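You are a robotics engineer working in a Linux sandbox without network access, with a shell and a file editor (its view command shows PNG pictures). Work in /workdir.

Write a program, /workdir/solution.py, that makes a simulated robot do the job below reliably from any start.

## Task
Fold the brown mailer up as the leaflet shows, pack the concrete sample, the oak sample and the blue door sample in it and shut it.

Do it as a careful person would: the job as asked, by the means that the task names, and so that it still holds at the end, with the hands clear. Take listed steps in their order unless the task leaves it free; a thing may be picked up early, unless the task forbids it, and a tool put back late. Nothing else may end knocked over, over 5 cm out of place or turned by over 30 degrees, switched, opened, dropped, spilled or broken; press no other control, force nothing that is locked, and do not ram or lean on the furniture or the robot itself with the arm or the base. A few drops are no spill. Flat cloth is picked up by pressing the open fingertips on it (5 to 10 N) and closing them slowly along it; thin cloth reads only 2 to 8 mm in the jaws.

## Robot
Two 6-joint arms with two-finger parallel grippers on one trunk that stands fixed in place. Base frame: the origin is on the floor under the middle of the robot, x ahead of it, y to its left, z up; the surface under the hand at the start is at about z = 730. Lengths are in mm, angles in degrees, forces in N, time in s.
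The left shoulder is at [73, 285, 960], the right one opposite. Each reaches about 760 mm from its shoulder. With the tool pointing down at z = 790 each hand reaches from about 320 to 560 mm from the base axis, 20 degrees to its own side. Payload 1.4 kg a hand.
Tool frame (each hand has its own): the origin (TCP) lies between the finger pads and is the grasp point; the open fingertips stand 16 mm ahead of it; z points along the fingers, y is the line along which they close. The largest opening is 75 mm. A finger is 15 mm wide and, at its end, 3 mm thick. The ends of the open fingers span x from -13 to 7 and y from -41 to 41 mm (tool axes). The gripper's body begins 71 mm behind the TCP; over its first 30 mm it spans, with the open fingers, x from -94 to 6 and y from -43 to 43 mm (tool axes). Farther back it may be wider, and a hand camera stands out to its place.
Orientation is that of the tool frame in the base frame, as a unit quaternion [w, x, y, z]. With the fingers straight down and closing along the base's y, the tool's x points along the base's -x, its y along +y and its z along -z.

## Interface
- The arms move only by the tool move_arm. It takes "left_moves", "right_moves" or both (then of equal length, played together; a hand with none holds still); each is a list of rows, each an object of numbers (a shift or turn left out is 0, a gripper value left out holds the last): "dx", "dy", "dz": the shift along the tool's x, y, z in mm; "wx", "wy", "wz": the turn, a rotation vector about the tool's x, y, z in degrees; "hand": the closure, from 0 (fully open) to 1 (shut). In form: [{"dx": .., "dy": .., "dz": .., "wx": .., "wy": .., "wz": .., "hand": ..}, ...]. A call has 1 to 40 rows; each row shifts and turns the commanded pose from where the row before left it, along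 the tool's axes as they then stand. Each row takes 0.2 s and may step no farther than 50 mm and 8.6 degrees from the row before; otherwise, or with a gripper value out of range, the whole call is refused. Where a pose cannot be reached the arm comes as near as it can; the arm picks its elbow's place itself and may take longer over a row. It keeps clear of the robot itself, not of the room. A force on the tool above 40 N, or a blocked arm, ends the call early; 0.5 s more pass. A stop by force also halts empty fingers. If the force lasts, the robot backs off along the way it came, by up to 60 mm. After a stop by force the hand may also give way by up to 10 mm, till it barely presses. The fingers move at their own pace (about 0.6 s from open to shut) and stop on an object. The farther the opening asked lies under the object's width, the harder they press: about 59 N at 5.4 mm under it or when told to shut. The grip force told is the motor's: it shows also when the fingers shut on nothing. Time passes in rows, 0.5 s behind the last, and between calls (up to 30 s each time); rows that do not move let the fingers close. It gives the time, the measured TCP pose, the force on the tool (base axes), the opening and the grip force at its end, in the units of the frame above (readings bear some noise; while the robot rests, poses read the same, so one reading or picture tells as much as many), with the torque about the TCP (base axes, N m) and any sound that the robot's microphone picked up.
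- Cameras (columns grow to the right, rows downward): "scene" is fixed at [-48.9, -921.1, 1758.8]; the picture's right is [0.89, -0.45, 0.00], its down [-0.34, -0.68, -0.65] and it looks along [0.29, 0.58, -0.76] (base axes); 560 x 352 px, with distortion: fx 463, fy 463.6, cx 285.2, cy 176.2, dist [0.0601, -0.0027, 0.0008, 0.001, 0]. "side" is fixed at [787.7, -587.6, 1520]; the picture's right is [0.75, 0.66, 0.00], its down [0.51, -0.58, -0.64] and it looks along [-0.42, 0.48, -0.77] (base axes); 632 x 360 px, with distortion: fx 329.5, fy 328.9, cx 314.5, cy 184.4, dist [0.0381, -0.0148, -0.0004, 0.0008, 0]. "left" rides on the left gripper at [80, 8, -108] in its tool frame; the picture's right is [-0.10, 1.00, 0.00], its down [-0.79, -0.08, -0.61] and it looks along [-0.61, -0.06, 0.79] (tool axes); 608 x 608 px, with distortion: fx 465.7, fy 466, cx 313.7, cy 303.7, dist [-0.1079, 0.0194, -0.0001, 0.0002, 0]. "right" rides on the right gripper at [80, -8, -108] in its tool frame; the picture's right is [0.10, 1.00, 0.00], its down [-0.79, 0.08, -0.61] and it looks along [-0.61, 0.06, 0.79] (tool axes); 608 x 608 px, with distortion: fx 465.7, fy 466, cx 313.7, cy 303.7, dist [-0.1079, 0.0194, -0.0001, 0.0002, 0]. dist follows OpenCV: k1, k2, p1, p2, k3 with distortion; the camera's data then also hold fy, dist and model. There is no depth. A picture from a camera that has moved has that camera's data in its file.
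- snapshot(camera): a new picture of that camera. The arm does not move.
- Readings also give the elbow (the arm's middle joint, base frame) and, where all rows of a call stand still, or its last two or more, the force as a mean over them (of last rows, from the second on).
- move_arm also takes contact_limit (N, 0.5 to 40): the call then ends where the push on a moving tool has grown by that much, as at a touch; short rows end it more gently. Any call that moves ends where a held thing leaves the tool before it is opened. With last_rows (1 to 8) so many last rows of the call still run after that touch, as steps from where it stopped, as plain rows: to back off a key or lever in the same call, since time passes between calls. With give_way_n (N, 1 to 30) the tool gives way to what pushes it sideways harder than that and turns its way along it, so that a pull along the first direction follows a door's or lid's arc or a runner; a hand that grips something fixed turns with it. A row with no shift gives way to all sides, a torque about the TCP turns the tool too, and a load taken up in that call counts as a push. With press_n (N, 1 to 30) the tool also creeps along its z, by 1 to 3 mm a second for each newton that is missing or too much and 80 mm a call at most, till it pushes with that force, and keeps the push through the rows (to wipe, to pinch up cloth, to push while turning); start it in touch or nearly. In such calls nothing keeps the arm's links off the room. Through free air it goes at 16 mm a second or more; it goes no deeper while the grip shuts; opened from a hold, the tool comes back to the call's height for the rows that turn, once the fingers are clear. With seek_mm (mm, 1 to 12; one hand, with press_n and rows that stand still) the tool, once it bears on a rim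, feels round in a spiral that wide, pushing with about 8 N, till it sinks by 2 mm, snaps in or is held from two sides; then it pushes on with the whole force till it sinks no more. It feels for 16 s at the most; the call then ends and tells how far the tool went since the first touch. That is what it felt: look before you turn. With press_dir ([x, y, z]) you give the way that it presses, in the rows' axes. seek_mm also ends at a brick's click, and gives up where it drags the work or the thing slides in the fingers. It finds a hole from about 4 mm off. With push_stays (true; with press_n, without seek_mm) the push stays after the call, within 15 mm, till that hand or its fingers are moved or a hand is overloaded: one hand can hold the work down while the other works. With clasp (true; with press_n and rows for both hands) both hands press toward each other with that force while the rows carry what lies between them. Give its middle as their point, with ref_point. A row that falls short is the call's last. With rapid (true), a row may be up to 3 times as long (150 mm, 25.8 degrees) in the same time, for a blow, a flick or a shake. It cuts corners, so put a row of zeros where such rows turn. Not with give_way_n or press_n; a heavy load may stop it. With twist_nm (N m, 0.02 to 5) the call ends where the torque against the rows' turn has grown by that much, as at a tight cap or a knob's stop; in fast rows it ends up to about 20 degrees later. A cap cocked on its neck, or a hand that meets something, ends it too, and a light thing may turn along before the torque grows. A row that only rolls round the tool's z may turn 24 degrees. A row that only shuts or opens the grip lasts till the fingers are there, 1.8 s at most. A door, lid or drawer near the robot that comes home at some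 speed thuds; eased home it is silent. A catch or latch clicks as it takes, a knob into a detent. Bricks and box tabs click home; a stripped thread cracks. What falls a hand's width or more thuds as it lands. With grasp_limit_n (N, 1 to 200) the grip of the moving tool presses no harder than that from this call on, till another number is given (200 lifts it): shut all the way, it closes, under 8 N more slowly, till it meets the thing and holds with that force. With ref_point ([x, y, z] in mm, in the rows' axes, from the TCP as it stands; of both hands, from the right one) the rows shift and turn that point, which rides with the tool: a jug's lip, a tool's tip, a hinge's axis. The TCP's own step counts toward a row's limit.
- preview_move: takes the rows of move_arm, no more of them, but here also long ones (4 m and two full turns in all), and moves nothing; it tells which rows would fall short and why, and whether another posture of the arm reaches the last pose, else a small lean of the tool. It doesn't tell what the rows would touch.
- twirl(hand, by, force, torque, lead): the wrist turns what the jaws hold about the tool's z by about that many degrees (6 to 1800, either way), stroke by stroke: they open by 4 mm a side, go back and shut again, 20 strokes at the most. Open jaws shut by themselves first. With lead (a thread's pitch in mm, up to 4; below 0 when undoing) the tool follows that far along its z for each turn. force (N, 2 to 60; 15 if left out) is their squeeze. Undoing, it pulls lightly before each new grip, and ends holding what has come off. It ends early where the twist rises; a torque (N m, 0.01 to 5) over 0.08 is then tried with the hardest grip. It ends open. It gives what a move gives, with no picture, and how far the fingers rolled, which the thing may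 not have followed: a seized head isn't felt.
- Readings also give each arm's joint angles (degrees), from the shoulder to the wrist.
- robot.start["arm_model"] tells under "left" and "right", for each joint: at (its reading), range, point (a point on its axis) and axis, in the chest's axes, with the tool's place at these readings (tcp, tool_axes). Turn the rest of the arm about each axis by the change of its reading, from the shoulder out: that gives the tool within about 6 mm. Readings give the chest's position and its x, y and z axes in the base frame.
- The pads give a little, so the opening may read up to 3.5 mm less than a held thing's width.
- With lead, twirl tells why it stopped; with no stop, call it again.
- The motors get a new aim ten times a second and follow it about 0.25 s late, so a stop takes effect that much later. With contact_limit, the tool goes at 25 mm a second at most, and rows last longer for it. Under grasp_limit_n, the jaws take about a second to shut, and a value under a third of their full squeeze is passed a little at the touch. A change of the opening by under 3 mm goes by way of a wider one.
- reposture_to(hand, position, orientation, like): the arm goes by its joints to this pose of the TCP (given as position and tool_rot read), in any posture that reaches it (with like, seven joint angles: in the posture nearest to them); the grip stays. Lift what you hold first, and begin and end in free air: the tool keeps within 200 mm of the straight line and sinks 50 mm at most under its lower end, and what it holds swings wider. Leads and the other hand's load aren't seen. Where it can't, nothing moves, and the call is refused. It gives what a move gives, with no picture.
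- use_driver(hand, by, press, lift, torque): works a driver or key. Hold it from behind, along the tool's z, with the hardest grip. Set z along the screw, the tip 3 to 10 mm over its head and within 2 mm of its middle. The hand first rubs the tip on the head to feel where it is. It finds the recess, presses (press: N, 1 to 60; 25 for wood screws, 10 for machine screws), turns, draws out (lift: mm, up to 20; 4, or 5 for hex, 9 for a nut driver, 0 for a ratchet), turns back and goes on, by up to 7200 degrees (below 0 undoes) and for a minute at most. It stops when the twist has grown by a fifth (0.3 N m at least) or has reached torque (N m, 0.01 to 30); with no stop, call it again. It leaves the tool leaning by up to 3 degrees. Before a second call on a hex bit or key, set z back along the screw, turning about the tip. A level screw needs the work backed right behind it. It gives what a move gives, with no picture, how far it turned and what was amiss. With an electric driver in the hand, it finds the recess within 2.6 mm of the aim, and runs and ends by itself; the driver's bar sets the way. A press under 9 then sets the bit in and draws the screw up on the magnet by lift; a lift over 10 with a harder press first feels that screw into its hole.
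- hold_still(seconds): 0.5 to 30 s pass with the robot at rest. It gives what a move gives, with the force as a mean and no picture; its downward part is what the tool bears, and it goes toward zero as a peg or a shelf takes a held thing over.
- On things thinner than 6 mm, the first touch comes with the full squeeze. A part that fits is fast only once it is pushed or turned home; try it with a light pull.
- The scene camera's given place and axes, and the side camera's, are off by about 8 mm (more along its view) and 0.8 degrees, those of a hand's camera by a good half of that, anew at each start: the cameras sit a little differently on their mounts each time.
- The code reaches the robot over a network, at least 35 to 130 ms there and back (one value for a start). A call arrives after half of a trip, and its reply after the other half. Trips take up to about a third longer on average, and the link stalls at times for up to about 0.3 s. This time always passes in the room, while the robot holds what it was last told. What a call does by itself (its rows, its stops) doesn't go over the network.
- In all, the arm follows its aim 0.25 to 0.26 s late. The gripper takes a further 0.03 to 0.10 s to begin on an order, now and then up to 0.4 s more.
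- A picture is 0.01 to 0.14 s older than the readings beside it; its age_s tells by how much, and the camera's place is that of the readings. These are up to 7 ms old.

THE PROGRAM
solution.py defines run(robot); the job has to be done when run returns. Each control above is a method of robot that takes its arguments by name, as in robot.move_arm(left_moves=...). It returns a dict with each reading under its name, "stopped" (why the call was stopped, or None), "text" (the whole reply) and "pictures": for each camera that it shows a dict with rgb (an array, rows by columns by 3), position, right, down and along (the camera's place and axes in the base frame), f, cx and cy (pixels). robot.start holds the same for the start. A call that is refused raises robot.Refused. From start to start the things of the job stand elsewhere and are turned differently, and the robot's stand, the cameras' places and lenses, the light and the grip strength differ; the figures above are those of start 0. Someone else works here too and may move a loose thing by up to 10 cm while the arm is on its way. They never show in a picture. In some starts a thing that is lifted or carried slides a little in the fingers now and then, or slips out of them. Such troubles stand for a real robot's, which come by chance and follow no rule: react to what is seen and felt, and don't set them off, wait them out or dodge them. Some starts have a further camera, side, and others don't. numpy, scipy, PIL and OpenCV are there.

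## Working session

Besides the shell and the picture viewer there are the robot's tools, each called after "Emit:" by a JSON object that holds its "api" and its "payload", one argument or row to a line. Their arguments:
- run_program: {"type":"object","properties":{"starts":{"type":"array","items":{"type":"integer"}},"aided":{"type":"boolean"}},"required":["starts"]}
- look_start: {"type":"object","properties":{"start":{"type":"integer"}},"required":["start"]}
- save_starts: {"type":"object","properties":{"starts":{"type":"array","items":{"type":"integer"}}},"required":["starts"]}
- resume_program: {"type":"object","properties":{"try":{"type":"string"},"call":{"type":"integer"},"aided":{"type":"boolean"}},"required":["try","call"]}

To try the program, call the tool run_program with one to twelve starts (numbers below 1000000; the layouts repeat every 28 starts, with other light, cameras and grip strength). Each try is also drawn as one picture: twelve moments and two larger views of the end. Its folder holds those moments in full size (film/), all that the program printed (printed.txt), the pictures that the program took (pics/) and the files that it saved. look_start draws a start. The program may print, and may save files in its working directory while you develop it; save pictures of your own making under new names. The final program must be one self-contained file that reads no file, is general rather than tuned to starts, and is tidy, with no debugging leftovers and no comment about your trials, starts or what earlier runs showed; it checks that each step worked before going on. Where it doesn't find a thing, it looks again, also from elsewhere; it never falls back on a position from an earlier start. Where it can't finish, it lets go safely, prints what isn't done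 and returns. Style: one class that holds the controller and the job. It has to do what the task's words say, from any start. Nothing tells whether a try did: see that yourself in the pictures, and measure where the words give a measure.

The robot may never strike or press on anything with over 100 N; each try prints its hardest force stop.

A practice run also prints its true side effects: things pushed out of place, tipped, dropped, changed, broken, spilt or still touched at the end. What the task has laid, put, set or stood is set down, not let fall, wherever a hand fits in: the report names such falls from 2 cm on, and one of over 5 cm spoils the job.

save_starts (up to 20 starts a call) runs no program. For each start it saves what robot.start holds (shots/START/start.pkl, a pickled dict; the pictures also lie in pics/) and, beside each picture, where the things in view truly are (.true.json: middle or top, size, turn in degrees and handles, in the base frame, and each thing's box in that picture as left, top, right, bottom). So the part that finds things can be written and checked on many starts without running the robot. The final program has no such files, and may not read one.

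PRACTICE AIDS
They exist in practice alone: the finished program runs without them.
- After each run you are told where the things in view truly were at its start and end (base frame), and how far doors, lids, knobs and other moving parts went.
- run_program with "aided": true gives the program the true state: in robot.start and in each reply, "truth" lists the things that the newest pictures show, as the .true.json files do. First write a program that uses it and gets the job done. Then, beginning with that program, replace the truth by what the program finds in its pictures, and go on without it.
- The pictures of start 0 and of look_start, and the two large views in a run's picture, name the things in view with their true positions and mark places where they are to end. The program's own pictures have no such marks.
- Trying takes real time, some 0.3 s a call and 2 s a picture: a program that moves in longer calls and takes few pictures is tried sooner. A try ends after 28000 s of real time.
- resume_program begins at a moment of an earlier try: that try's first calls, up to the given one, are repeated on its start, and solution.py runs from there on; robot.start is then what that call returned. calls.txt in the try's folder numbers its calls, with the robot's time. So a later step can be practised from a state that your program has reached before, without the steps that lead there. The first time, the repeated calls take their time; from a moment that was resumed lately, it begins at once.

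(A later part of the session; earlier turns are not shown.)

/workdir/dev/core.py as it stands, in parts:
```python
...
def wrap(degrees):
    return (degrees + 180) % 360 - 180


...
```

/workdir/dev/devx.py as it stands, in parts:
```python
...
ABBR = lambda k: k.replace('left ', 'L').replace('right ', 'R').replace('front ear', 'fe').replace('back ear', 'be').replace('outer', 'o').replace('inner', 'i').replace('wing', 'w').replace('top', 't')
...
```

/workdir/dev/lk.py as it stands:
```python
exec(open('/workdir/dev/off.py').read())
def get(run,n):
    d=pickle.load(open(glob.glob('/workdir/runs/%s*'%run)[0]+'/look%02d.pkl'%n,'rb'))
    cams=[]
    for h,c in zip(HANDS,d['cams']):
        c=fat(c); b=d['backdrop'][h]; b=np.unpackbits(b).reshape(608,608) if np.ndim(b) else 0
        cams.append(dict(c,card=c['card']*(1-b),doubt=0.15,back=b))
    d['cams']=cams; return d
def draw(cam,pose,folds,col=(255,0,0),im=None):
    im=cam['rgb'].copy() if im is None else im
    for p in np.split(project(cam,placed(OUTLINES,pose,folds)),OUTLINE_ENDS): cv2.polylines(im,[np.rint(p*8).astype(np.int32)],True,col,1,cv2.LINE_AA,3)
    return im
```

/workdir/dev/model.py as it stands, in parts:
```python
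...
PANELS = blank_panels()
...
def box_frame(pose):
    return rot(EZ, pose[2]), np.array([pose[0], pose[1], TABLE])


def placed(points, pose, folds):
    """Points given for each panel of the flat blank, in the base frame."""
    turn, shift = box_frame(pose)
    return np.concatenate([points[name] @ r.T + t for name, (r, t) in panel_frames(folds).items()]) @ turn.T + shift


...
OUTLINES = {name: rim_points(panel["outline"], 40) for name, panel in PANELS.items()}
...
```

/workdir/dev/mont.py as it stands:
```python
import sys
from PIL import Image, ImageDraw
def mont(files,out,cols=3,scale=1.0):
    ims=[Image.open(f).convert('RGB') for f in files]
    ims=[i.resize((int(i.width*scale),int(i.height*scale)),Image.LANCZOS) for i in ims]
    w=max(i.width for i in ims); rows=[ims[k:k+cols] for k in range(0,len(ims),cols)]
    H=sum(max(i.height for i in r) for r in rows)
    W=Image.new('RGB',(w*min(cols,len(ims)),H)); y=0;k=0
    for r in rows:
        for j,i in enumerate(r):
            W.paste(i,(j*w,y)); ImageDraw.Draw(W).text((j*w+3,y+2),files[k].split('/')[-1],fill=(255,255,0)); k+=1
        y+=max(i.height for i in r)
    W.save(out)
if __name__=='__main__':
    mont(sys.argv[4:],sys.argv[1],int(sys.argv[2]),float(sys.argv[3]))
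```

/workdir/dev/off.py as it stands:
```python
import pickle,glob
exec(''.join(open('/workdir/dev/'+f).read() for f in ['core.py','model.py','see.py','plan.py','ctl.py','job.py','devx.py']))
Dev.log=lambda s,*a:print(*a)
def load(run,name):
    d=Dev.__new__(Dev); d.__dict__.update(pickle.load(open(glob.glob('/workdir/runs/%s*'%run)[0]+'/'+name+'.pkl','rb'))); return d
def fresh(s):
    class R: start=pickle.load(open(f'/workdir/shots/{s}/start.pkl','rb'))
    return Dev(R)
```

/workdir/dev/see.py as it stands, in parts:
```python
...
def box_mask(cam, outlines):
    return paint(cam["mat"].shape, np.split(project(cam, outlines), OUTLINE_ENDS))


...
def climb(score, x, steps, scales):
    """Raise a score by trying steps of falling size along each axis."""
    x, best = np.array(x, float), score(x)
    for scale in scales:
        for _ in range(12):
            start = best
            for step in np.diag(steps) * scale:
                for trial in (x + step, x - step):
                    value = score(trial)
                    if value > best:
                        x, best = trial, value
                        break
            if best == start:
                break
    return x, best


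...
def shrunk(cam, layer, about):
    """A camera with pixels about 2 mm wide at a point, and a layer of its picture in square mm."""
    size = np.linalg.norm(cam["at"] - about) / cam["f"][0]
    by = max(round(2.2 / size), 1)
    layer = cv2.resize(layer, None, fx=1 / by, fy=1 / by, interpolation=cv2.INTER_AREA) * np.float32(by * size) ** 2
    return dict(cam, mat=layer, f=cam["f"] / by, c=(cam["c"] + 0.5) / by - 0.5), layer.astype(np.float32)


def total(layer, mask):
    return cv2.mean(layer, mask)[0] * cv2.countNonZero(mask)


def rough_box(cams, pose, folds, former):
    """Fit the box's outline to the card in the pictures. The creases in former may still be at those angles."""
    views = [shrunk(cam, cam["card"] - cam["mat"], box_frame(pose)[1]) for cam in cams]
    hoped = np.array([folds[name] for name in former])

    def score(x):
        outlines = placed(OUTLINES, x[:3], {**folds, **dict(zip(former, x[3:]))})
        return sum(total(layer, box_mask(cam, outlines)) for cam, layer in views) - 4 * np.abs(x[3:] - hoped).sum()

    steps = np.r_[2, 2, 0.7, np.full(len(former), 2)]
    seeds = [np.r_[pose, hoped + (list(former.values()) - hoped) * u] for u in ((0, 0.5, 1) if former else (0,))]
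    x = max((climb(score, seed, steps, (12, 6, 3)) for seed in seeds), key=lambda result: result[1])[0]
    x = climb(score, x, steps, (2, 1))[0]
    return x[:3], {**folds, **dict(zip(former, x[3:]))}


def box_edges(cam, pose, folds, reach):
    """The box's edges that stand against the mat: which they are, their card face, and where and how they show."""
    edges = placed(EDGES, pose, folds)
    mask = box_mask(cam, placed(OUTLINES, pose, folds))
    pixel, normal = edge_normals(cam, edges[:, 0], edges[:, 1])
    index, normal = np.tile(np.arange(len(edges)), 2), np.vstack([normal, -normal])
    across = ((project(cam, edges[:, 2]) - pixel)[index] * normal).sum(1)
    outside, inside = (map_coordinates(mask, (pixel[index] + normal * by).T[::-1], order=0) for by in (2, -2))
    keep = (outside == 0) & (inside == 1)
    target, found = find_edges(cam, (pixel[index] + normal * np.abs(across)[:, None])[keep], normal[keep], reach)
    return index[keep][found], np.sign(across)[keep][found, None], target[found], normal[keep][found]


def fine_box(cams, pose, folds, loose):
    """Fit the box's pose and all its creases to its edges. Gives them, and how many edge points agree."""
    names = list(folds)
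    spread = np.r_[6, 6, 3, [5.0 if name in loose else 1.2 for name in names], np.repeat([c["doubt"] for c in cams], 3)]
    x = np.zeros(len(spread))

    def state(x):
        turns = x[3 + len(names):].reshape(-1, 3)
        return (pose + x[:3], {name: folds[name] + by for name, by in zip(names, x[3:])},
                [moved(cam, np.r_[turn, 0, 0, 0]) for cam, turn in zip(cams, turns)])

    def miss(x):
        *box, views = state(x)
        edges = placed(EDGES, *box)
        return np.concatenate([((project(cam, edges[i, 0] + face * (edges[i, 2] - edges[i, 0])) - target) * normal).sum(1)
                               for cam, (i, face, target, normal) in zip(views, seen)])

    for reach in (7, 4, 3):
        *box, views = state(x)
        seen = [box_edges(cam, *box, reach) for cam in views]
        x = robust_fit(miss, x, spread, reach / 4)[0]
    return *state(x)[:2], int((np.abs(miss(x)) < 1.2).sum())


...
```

View /tmp/b.png

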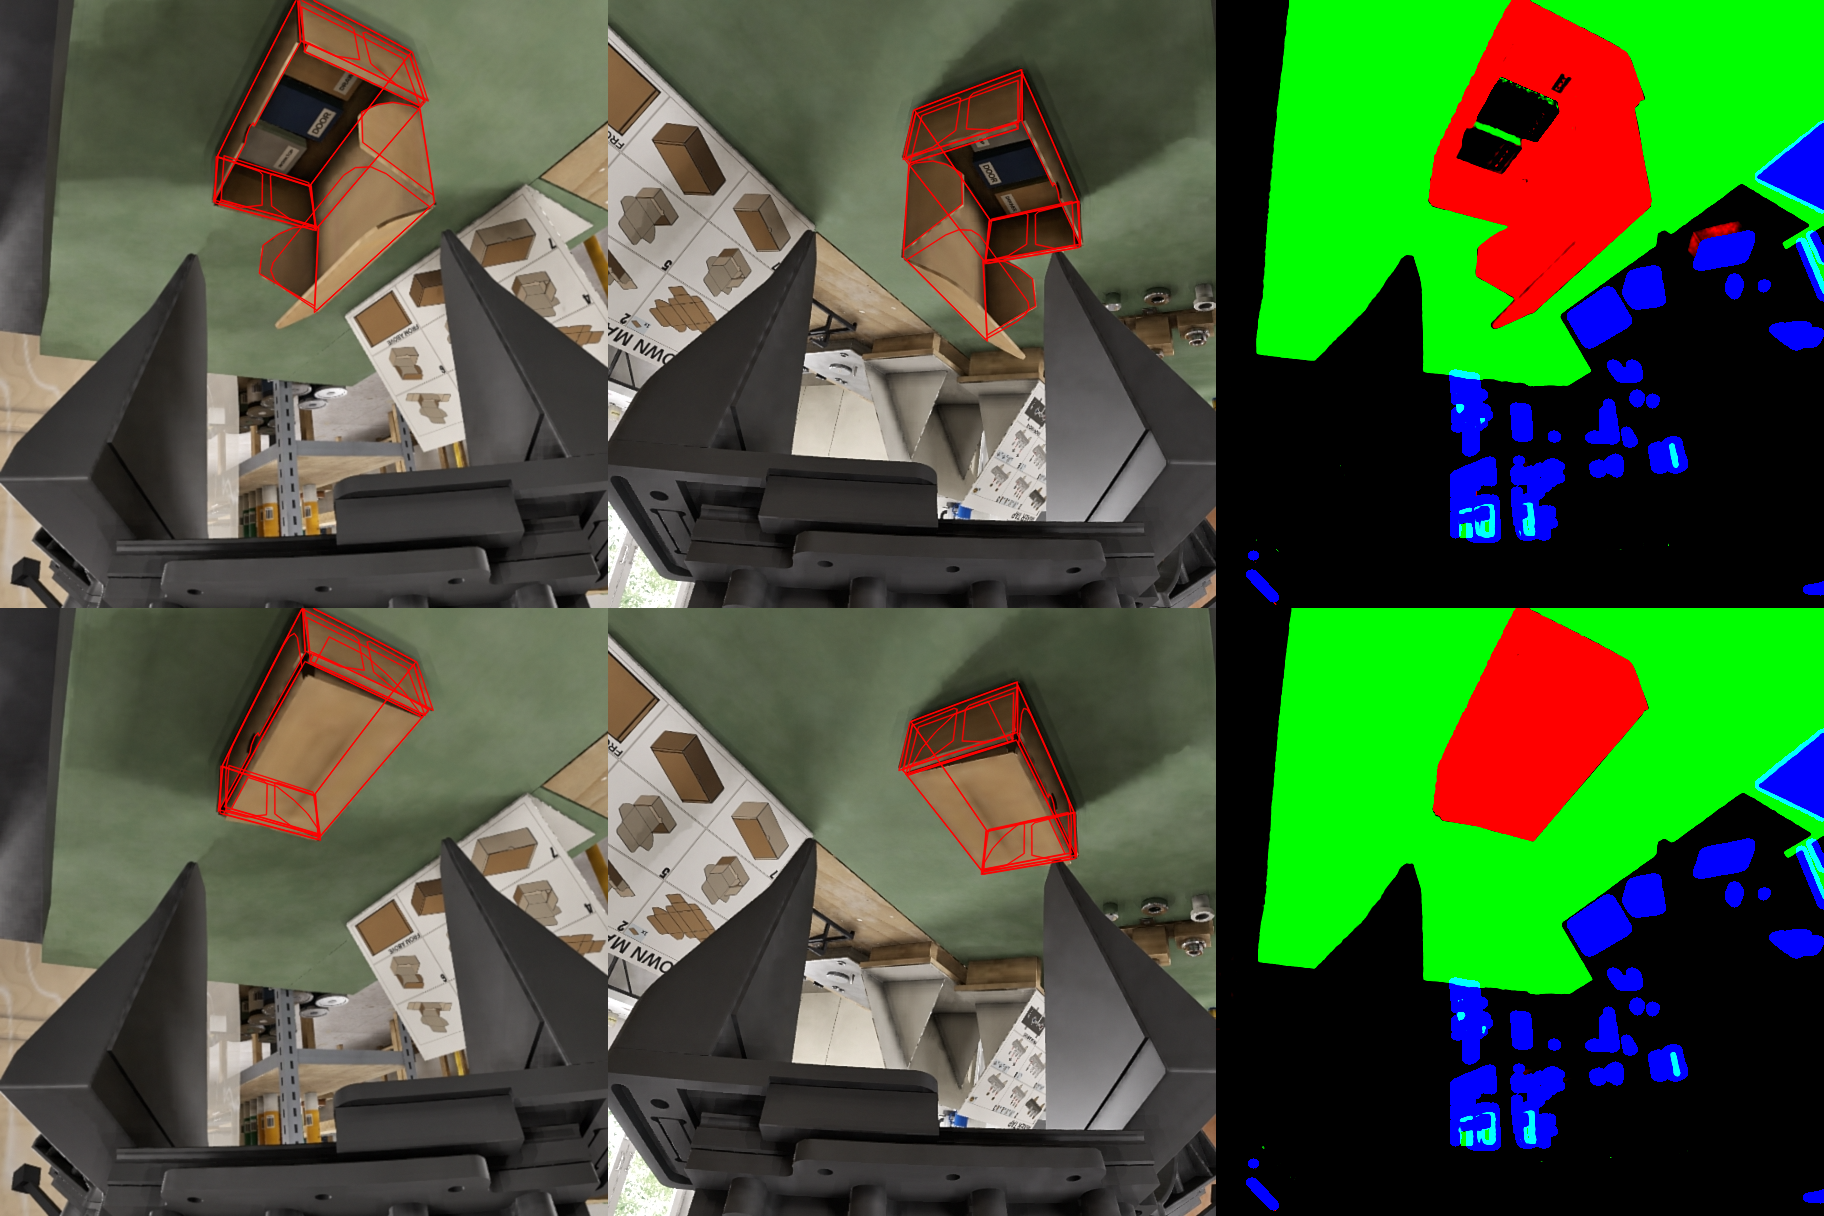

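```bash
cd /workdir/dev; python - <<'E'
s=open('see.py').read()
a=s.index('def rough_box'); b=s.index('def box_edges')
s=s[:a]+'''def rough_box(cams, pose, folds, former):
    """Fit the box's outline to the card in the pictures. The creases in former may still be at those angles."""
    views = [shrunk(cam, cam["card"] - cam["mat"], box_frame(pose)[1]) for cam in cams]
    hoped, before = (np.array(list(angles.values())) for angles in (folds, {**folds, **former}))
    worked = np.array([name in former for name in folds])
    low, high = np.minimum(hoped, before) - 25, np.maximum(hoped, before) + 20

    def score(x):
        if (x[3:] < low).any() or (x[3:] > high).any():
            return -np.inf
        outlines = placed(OUTLINES, x[:3], dict(zip(folds, x[3:])))
        return sum(total(layer, box_mask(cam, outlines)) for cam, layer in views) - np.abs(x[3:] - hoped) @ (12 - 8 * worked)

    def fit(share):
        x = np.r_[pose, hoped + (before - hoped) * share]
        x = climb(score, x, np.r_[2, 2, 0.7, 0 * worked], (12, 5))[0]
        x = climb(score, x, np.r_[2, 2, 0.7, 2 * worked], (8, 3))[0]
        return climb(score, x, np.r_[2, 2, 0.7, 2 + 0 * worked], (4, 2, 1))

    x = max(map(fit, (0, 0.5, 1) if np.abs(hoped - before).max() > 15 else (0,)), key=lambda result: result[1])[0]
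    return x[:3], dict(zip(folds, x[3:]))


'''+s[b:]
s=s.replace("for step in np.diag(steps) * scale:","for step in np.diag(steps)[steps > 0] * scale:")
s=s.replace("[5.0 if name in loose else 1.2 for name in names]","[5.0 if name in loose else 2.0 for name in names]")
open('see.py','w').write(s)
E
cat > ev.py <<'E'
exec(open('/workdir/dev/lk.py').read())
import sys
for run in sys.argv[1:]:
    folds={n:0. for n in PANELS if n!='floor'}; print('==',run); T=0
    for n in range(1,len(glob.glob(glob.glob('/workdir/runs/%s*'%run)[0]+'/look*.pkl'))+1):
        d=get(run,n); cams=d['cams']; hoped=dict(d['hoped']); t0=time.time()
        if run.startswith('063'):
            if not hoped and folds['front']>55 and d['tf']['front']>84: hoped={'front':86}
            if hoped=={'front':72}: hoped={'front':85,'left front ear':-12,'right front ear':-12}
        pose,f=rough_box(cams,d['box'],{**folds,**hoped},{k:folds[k] for k in hoped})
        pose,folds,ag=fine_box(cams,pose,f,hoped); T+=time.time()-t0
        e=' '.join('%s=%.0f%+.0f'%(ABBR(k),v,folds[k]-v) for k,v in d['tf'].items() if abs(folds[k]-v)>4)
        o=d['tbox']-pose
        if e or np.abs(o).max()>7: print(n,np.r_[o[:2],wrap(o[2])].round(),ag,e,'|',*map(ABBR,hoped if len(hoped)<4 else []))
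    print('s/look',round(T/n,1))
E
python ev.py 063_start0 063_start23 063_start5 > /tmp/e1 & python ev.py 063_start4 063_start26 063_start7 >/tmp/e2; wait; cat /tmp/e1 /tmp/e2
```

```text
== 063_start0
9 [-4. -1. -0.] 515 Lt=-1+4 Rbe=-1+4 | back lid
10 [-5. -0.  0.] 487 Li=1-4 Lt=-1+5 Lbe=-1+4 | front
15 [-6. -3.  0.] 441 Lfe=71+17 | Lbe back
16 [-6. -2.  1.] 436 Lfe=71+17 lid=10-7 tuck=15+8 Rt=1-4 | front
17 [-5. -1.  1.] 433 Lt=1+5 Lfe=71+17 lid=10-4 tuck=15+5 Ri=-0+4 | Li
18 [-6. -0.  1.] 477 Lt=1+4 Lfe=72+16 Ri=-0+5 | Li
19 [-6. -0.  1.] 445 Lfe=72+16 Ri=8+5 | Ri
20 [-6. -0.  1.] 448 Lfe=72+16 Ri=11+6 | Ri
21 [-5. -1. -0.] 588 Lfe=72+16 Lbe=87+5 Rfe=90-7 |
22 [-6. -2.  0.] 545 Lfe=72+16 Lbe=87+6 Rfe=90-6 | front
23 [-6. -2. -0.] 576 Rfe=90-7 tuck=13+7 Rt=89-5 Ri=91+6 |
24 [-5. -2. -0.] 555 Rfe=90-8 Rt=89-5 Ri=91+6 | front
25 [-5. -3. -0.] 564 Rfe=90-8 Rt=89-5 Ri=91+6 | front
26 [-5. -2.  0.] 610 Rfe=90-8 Rt=89-5 Ri=91+6 | Lw lid tuck
27 [-6. -3.  0.] 628 Rfe=90-8 Rt=89-5 Ri=91+6 | Rw lid tuck
28 [-5. -3. -0.] 561 Rfe=90-8 Rt=89-5 Ri=91+6 | front
29 [-5. -2.  0.] 763 Rfe=90-9 Rt=88-5 Ri=91+6 | tuck lid
30 [-5. -2. -0.] 594 Rfe=90-8 lid=82+7 tuck=96-8 Rw=89-4 Rt=88-5 Ri=91+6 | lid tuck
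s/look 2.0
== 063_start23
11 [ 0. -1.  0.] 573 lid=11-6 Li=1+5 tuck=16+6 | back lid
12 [-1. -1. -0.] 509 lid=11-5 Lw=0-6 | front
13 [-1. -0. -0.] 526 lid=11-4 Li=1+5 | Rbe back
14 [-1.  0. -0.] 475 lid=11-4 Li=1+5 tuck=16+5 | Lfe front
15 [-1. -1. -0.] 570 Li=1+4 | front
16 [-0. -2. -0.] 507 Li=1+4 | Rfe front
17 [-2. -2. -1.] 503 Rbe=91+5 Lfe=73+15 Li=1+4 | Lbe back
18 [-2. -1. -0.] 507 Rbe=91+4 Lfe=73+15 Lt=1+6 | front
19 [-2. -1. -0.] 517 Lfe=73+15 | Li
20 [-2. -1. -0.] 535 Lfe=73+15 Li=12+4 | Li
21 [-2. -1. -1.] 510 Lfe=73+15 Li=12+4 | Ri
22 [-2. -1. -0.] 534 front=84+4 Lfe=73+15 Li=12+4 | Ri
23 [-2. -1. -0.] 522 front=83+5 Lfe=73+15 Li=12+4 | Ri
24 [-1. -1. -0.] 528 front=83+6 Lfe=73+15 Lt=1-11 Li=12+13 | Ri
25 [-2. -1. -0.] 521 front=83+6 Rbe=91+4 Lfe=73+15 Lt=1-10 Li=12+13 | Ri
26 [-1. -1. -0.] 618 Rt=77+7 Lfe=73+15 Lt=1-10 Li=12+13 |
27 [-2. -1. -0.] 586 Rt=76+7 tuck=14+5 |
28 [-1. -2.  0.] 578 Rt=76+8 | front
29 [-0. -2.  0.] 646 Rt=76+9 | front
30 [-1. -1.  0.] 619 Rt=76+9 | Lw lid tuck
31 [-1. -3.  0.] 624 Rt=76+9 Lt=80+11 | Rw lid tuck
32 [-0. -2.  0.] 626 Rt=76+9 Lt=80+11 | front
33 [-1. -2. -0.] 777 Rt=75+10 Lt=80+11 | tuck lid
34 [-0. -1.  0.] 703 Rt=74+12 Lt=80+12 Li=100-5 | lid tuck
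35 [-1. -2.  0.] 688 Rt=68+17 Rw=99-9 Lt=79+13 Li=100-5 | lid tuck
s/look 2.0
== 063_start5
10 [ 1.  2. -0.] 567 Rbe=-1+4 lid=12-4 | back lid
11 [ 1.  3. -0.] 485 Lw=0-5 lid=11-7 back=73+5 tuck=15+7 | front
12 [1. 4. 0.] 509 Lw=0-4 lid=11-5 tuck=15+5 | Rbe back
13 [0. 4. 0.] 486 Lw=0-4 lid=11-5 tuck=15+5 | Lfe front
15 [0. 2. 0.] 511 Rfe=89+5 | Rfe front
16 [-0.  2.  0.] 521 Lfe=72+16 Rbe=90+4 Rfe=89+5 | Lbe back
17 [-2.  3. -0.] 460 Lfe=72+16 Rt=1+7 Rbe=90+6 Rfe=89+6 | front
18 [-3.  3.  1.] 494 Li=-0+6 Lo=0-5 Ro=-0-5 Ri=-0+6 Rfe=89+6 back=69+4 tuck=15-7 front=83+5 | Li
19 [-3.  2.  1.] 503 Li=9+5 Lt=0+4 Lo=0-5 Ro=-0-5 Ri=-0+7 Rfe=89+6 back=69+4 tuck=15-7 front=83+5 | Li
20 [-3.  2.  1.] 480 Lt=1+8 Lo=0-6 Ri=-0+6 Rfe=89+6 lid=10-4 back=69+4 tuck=15-4 front=83+6 | Li
21 [-3.  3.  1.] 508 Lt=1+8 Lo=-0-6 Ri=1+10 Rfe=89+5 lid=10-4 back=69+5 tuck=15-7 front=82+7 | Ri
22 [-3.  3.  0.] 509 Lt=1+5 Lo=-0-5 Ri=10+9 Rfe=89+5 lid=10-4 back=69+5 tuck=15-6 front=82+7 | Ri
23 [-3.  3.  0.] 482 Lo=-0-4 Ro=0-5 Ri=11+9 Rfe=89+5 lid=10-5 back=69+5 front=82+8 | Ri
24 [ 1.  2. -0.] 456 Rt=36+46 Ro=89-17 Ri=69+28 Rbe=88+6 |
25 [-1.  3.  0.] 521 Li=10+5 Lt=1-4 Rt=35+39 Ri=69+8 Rbe=88+7 front=86-9 | front
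26 [-2.  4. -0.] 485 Li=10+6 Rt=35+21 Ri=69-14 Rbe=88+6 lid=-11-4 back=67+5 |
27 [-2.  1.  1.] 528 Li=10+6 Lbe=86+6 Rt=32+11 Ri=62-8 Rbe=89+8 Rfe=85+5 |
s/look 2.1
== 063_start4
5 [-1.  2. -0.] 569 Li=0+4 | tuck
9 [-1.  1.  0.] 512 lid=12-6 tuck=16+6 | back lid
10 [1. 3. 0.] 401 back=76+6 Lt=-1+5 Rfe=-10-4 lid=10-6 Lw=0-5 tuck=27-5 | front
11 [-2.  1. -0.] 470 Lt=-1+5 lid=10-4 tuck=27-4 | front
16 [-2.  0.  0.] 476 Lfe=70+17 Rbe=92+5 Ri=-0+4 | Lbe back
17 [-3.  1.  0.] 496 Lfe=70+17 Lt=1+6 Rbe=92+5 lid=10-4 Ri=-0+4 tuck=27+4 | front
18 [-3.  2. -0.] 484 Lfe=70+17 Rbe=92+5 lid=10-5 Ri=-0+4 tuck=27+7 | Li
19 [-3.  2. -0.] 501 Lfe=70+17 Rbe=92+4 lid=10-5 Ri=-0+5 tuck=27+7 | Li
20 [-3.  1.  0.] 478 Lfe=70+17 Li=11+4 Rt=-1-5 Ri=5+8 | Ri
21 [-3.  2.  0.] 469 Lfe=70+17 Li=11+4 Rt=1-11 Ri=11+11 | Ri
22 [-4. -0. -0.] 524 Lfe=70+17 Li=11+4 Rbe=93+5 Rt=1-13 Ri=11+13 |
23 [-3.  1. -0.] 515 Lfe=70+17 Lbe=90+5 Li=11+5 Rbe=92+6 Rt=1-9 Ri=11+10 |
24 [-4.  0.  1.] 572 Lfe=70+17 Lbe=89+6 Li=11+6 Rbe=92+5 Rt=1-8 Ri=11+11 |
s/look 2.0
== 063_start26
1 [-2. -0.  1.] 532 Rt=0-7 tuck=-0+7 Ro=0+6 Rbe=0+8 Rw=0+7 Lw=0+7 Rfe=-0+6 Lbe=0+11 Lfe=-0+6 |
2 [-0. -2.  1.] 631 Rt=0-7 Lt=0-7 |
3 [ 0. -2.  1.] 623 Ri=0+5 Rt=0-10 Lt=0-7 |
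4 [-1. -3.  1.] 394 Ri=0+5 Rt=-0-7 |
5 [-0. -5.  0.] 397 Ri=0+5 Rt=-0-7 |
6 [-1. -4.  0.] 377 Ri=0+5 Rt=-0-7 |
7 [ 1. -3.  1.] 384 Ri=0+5 Rt=-0-7 |
8 [ 0. -3.  0.] 387 Ri=0+5 Rt=-0-7 |
9 [ 0. -3.  1.] 393 Ri=0+5 Rt=-0-7 |
10 [ 0. -4.  1.] 397 Ri=0+5 Rt=-0-7 |
11 [-1. -2.  0.] 406 Ri=0+5 Rt=-0-7 Lt=0+6 |
12 [-0. -3. -0.] 406 Ri=0+5 Rt=-0-9 | tuck
13 [-0. -3.  0.] 415 Ri=0+5 Rt=-0-9 | front
14 [-1. -2.  0.] 472 Ri=0+5 Rt=-0-9 Rfe=-11-5 | front Lfe Rfe
15 [-1. -1.  1.] 607 Ri=0+5 Rt=-0-7 Rfe=-11-5 Lt=0+5 | front
16 [-0. -2.  1.] 538 Ri=0+5 Rt=-0-7 Rbe=-1+9 Lt=-1+5 | back lid
17 [-1. -2.  1.] 536 Ri=0+6 Rt=-0-6 tuck=18-4 Lt=-1+6 | front
18 [-18.  -1.   5.] 75 Ri=0+6 Rt=-0-6 tuck=18-20 Ro=0-22 Rbe=90+16 Rw=0-4 Lw=0+19 Rfe=-11+9 Lbe=-1+4 front=85-10 Lo=-0-25 Lt=1-20 Li=1-27 Lfe=-11+21 | Rbe back
19 [-1. -2.  1.] 500 Ri=0+14 Rt=1-11 tuck=18-5 | Lfe front
20 [-1. -3.  0.] 586 Ri=0+14 Rt=1-13 | front
21 [-1. -3.  0.] 541 Ri=0+14 Rt=1-12 Rbe=90+5 | Rfe front
22 [-2. -3.  0.] 542 Ri=0+14 Rt=1-12 Rbe=90+6 Lfe=71+17 | Lbe back
23 [-2. -3.  1.] 651 Ri=0+13 Rt=1-11 tuck=18+4 Lfe=71+17 | front
24 [-1. -3.  1.] 660 Ri=0+12 Rt=1-11 Lfe=71+17 | Li
25 [-2. -2.  1.] 658 Ri=0+12 Rt=1-9 Lfe=71+17 | Li
26 [-1. -2.  1.] 631 Ri=0+11 Rt=-0-9 front=80+8 Lfe=71+17 | Ri
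27 [-2. -3.  1.] 646 Ri=10+10 Rt=0-9 tuck=18+4 front=80+9 Lfe=71+17 | Ri
28 [-2. -3.  1.] 640 Ri=12+14 Rt=1-12 front=80+9 Lfe=72+17 | Ri
29 [-2. -4.  1.] 635 Ri=12+28 Rt=1-23 Rbe=90+4 front=80+7 Lfe=72+17 |
30 [ 2. -5. -0.] 342 Ri=65+32 Rt=58+18 Lfe=72+17 |
31 [ 0. -4.  0.] 358 Ri=65+32 Rt=37+39 Ro=46+17 Lfe=72+17 | front
32 [-1. -3.  0.] 659 Ri=65+12 Rt=37+24 Lfe=72+17 | front
33 [-2. -3.  1.] 546 Ri=65+31 Rt=37+5 Rbe=90+5 Lfe=72+17 |
s/look 2.1
== 063_start7
2 [ 1. -1.  0.] 482 Rfe=0+6 |
3 [ 1. -2.  0.] 527 Rfe=0+5 |
4 [ 1. -0. -0.] 511 Rfe=0+5 |
5 [ 0. -2. -0.] 522 Rfe=0+11 |
6 [ 0. -1. -0.] 516 Lt=-0+7 Rfe=0+11 Li=0-5 |
7 [ 1. -1. -0.] 491 Lt=-0+5 Rfe=0+11 Li=0-5 |
8 [ 0. -2. -0.] 462 Lt=-0+6 Rfe=0+5 Li=0-5 |
9 [-0. -1.  0.] 479 Lt=-0+6 Li=0-5 |
10 [-1. -1.  0.] 513 Lt=-0+7 Li=0-5 |
s/look 1.5
```

```bash
cd /workdir/dev; grep "LOOK 1[789]" ../runs/063_start26/log.txt | cut -c1-200; cat > c.py <<'E'
exec(open('/workdir/dev/lk.py').read())
d=get('063_start26',18); cams=d['cams']
rows=[np.hstack([draw(c,d['tbox'],{**d['folds'],**d['tf']}) for c in cams]),np.hstack([np.dstack([c['card'],c['mat'],c['back']])*255 for c in cams])]
cv2.imwrite('/tmp/b.png',np.vstack(rows).astype(np.uint8)[...,::-1])
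E
python c.py
```

```text
703 LOOK 17 [440.6 -96.5 -29.7] off [-0.2 -3.   0.7] n 552 
739 LOOK 18 [436.9 -98.  -29. ] off [ 1.6 -2.6  1. ] n 272 Rbe=90+26 back=69+0
777 LOOK 19 [438.  -99.1 -29.1] off [ 0.  -2.1  1.1] n 498 front=75-0 Lfe=89-1
```

View /tmp/b.png

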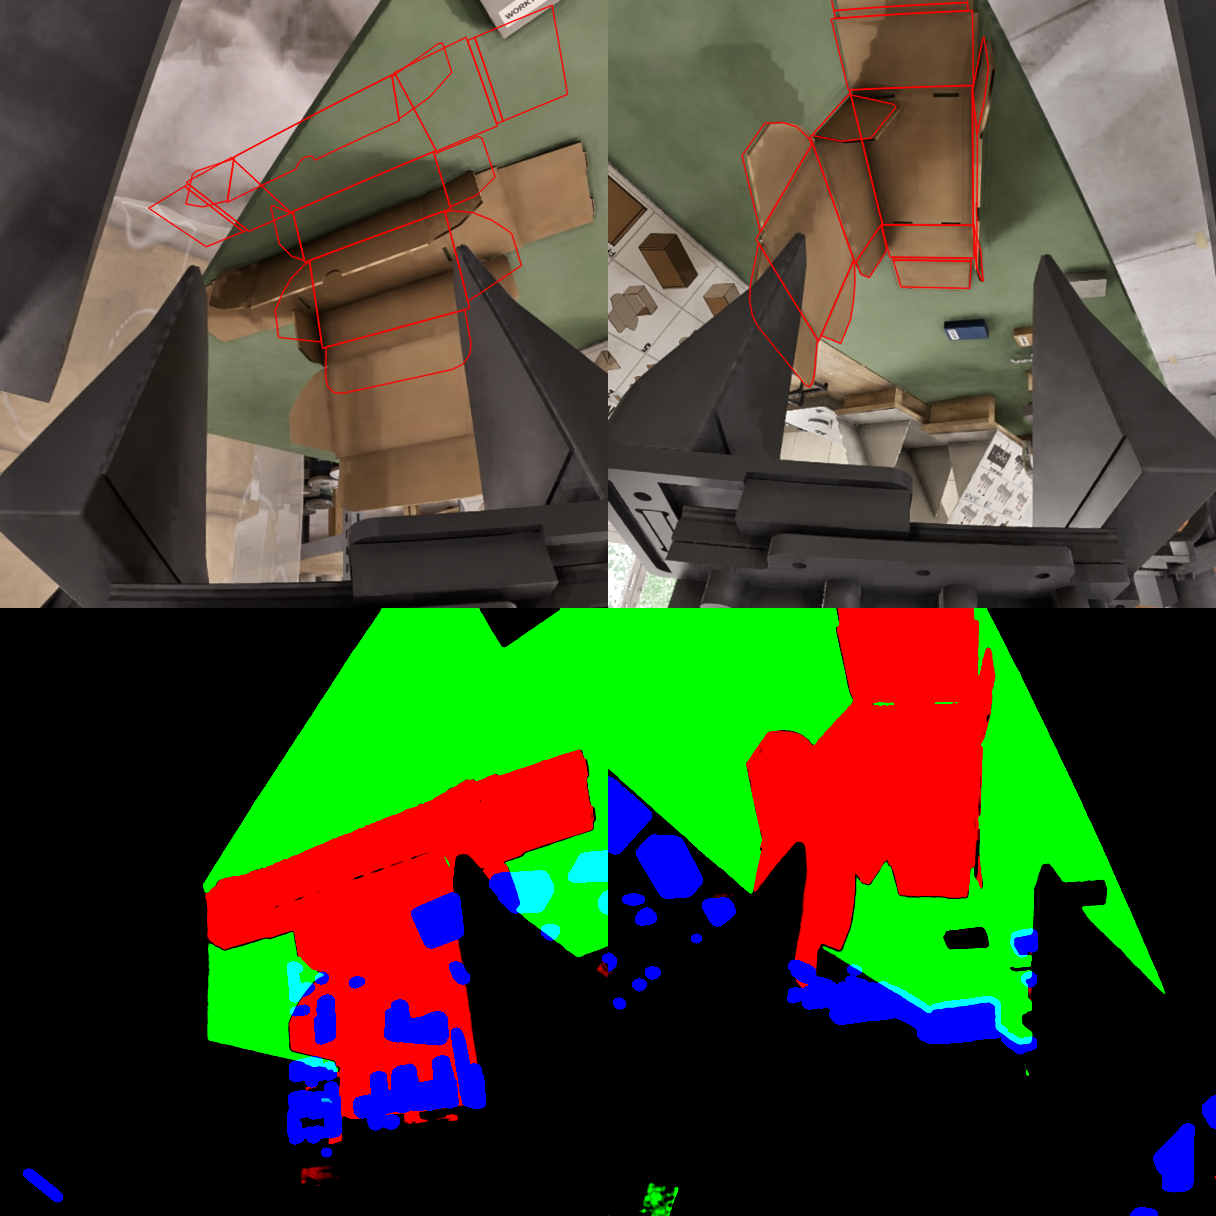

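```bash
cd /workdir/runs; grep -B9 "LOOK 18" 063_start26/log.txt | cut -c1-200; grep -n " 73[0-9]\.[0-9] s" 063_start26/calls.txt; cd ../dev;  cat > c.py <<'E'
exec(open('/workdir/dev/lk.py').read())
for n in (17,18):
    d=get('063_start26',n); print([ (c['at'],c['axes'][:,2].round(2).tolist()) for c in d['cams']])
E
python c.py; grep -h "watch_from [lr]" ../runs/063_start*/log.txt | grep -E "e\(([-0-9]+ )*-?[0-9]{2,}" | cut -c1-150 | head
```

```text
714    fold_ear>fly r(85 -187 49) e(-1 3 0) F(-4 1 1) w0  
716    fold_ear r(86 -143 21) e(0 3 2) F(0 -0 1) w0  
720    fold_ear>follow r(46 -58 30) e(-2 1 -0) F(1 -1 2) w0 Rbe=154 back=69 
726      
728    fold_ear>follow r(19 -99 34) e(-0 4 1) F(0 1 -2) w0 Rbe=100 
728    fold_ear r(18 -111 33) e(-1 4 1) F(1 0 -2) w0 Rbe=91 
731    fold_ear>lift_off l(-9 161 76) e(3 -1 3) F(-2 -0 1) w0 r(-13 -145 87) e(1 3 2) F(1 1 -0) w0 box(-1 -6 2) Rbe=90 
736    look>park>watch_from r(-48 -261 326) e(-0 2 1) F(0 1 0) w75  
739    look>park>watch_from l(-258 105 332) e(2 -2 -2) F(-1 -0 -2) w75  
739 LOOK 18 [436.9 -98.  -29. ] off [ 1.6 -2.6  1. ] n 272 Rbe=90+26 back=69+0
274:274 731.2 s move_arm
275:275 735.9 s move_arm
276:276 739.1 s move_arm
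277:277 739.2 s snapshot
278:278 739.4 s snapshot
[(array([ 200.9,  221.5, 1135.9]), [0.47, -0.76, -0.45]), (array([ 197.6, -394.8, 1143.9]), [0.51, 0.69, -0.51])]
[(array([ 201.8,  221.3, 1134.7]), [0.46, -0.76, -0.46]), (array([ 197.3, -395.1, 1145.1]), [0.51, 0.69, -0.51])]
```

```bash
cd /workdir/runs/063_start26; ls pics | wc -l; ls pics | grep -E "^27[0-9]|^28" ; cat pics/277_left.json 2>/dev/null | tr -d ' \n' | cut -c1-600; ls pics | sed -n '200,215p'
```

```text
238
277_left.json
277_left.png
278_right.json
278_right.png
{"position":[207.7,231.7,1144.1],"right":[0.8592,0.5105,0.0327],"down":[0.2319,-0.4456,0.8647],"along":[0.456,-0.7354,-0.5012],"f":465.7,"cx":313.7,"cy":303.7,"fy":466.0,"dist":[-0.1079,0.0194,-0.0001,0.0002,0],"model":"radial","age_s":0.034}
390_left.png
391_right.json
391_right.png
404_left.json
404_left.png
405_right.json
405_right.png
417_left.json
417_left.png
418_right.json
418_right.png
431_left.json
431_left.png
432_right.json
432_right.png
444_left.json
```

```bash
cd /workdir/runs/063_start26; ls pics/*left.png | awk -F'[/_]' '$2>240 && $2<310' ; python ../../dev/mont.py /tmp/c.png 4 0.7 $(ls pics/*left.png | awk -F'[/_]' '$2>240 && $2<310'); for f in $(ls pics/*left.json | awk -F'[/_]' '$2>240 && $2<310'); do cat $f | tr -d ' \n' | cut -c1-140; echo; done
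```

```text
pics/251_left.png
pics/266_left.png
pics/277_left.png
pics/291_left.png
pics/302_left.png
{"position":[205.8,230.7,1145.3],"right":[0.86,0.5085,0.043],"down":[0.2247,-0.453,0.8628],"along":[0.4582,-0.7323,-0.5038],"f":465.7,"cx":3

{"position":[207.8,231.7,1143.8],"right":[0.8592,0.5106,0.0321],"down":[0.2328,-0.4459,0.8643],"along":[0.4556,-0.7351,-0.502],"f":465.7,"cx

{"position":[207.7,231.7,1144.1],"right":[0.8592,0.5105,0.0327],"down":[0.2319,-0.4456,0.8647],"along":[0.456,-0.7354,-0.5012],"f":465.7,"cx

{"position":[205.4,231.3,1144.5],"right":[0.8583,0.5117,0.0392],"down":[0.2265,-0.4462,0.8657],"along":[0.4606,-0.7341,-0.4989],"f":465.7,"c

{"position":[205.3,231.5,1144.4],"right":[0.8582,0.5119,0.0393],"down":[0.2269,-0.4468,0.8653],"along":[0.4605,-0.7337,-0.4996],"f":465.7,"c
```

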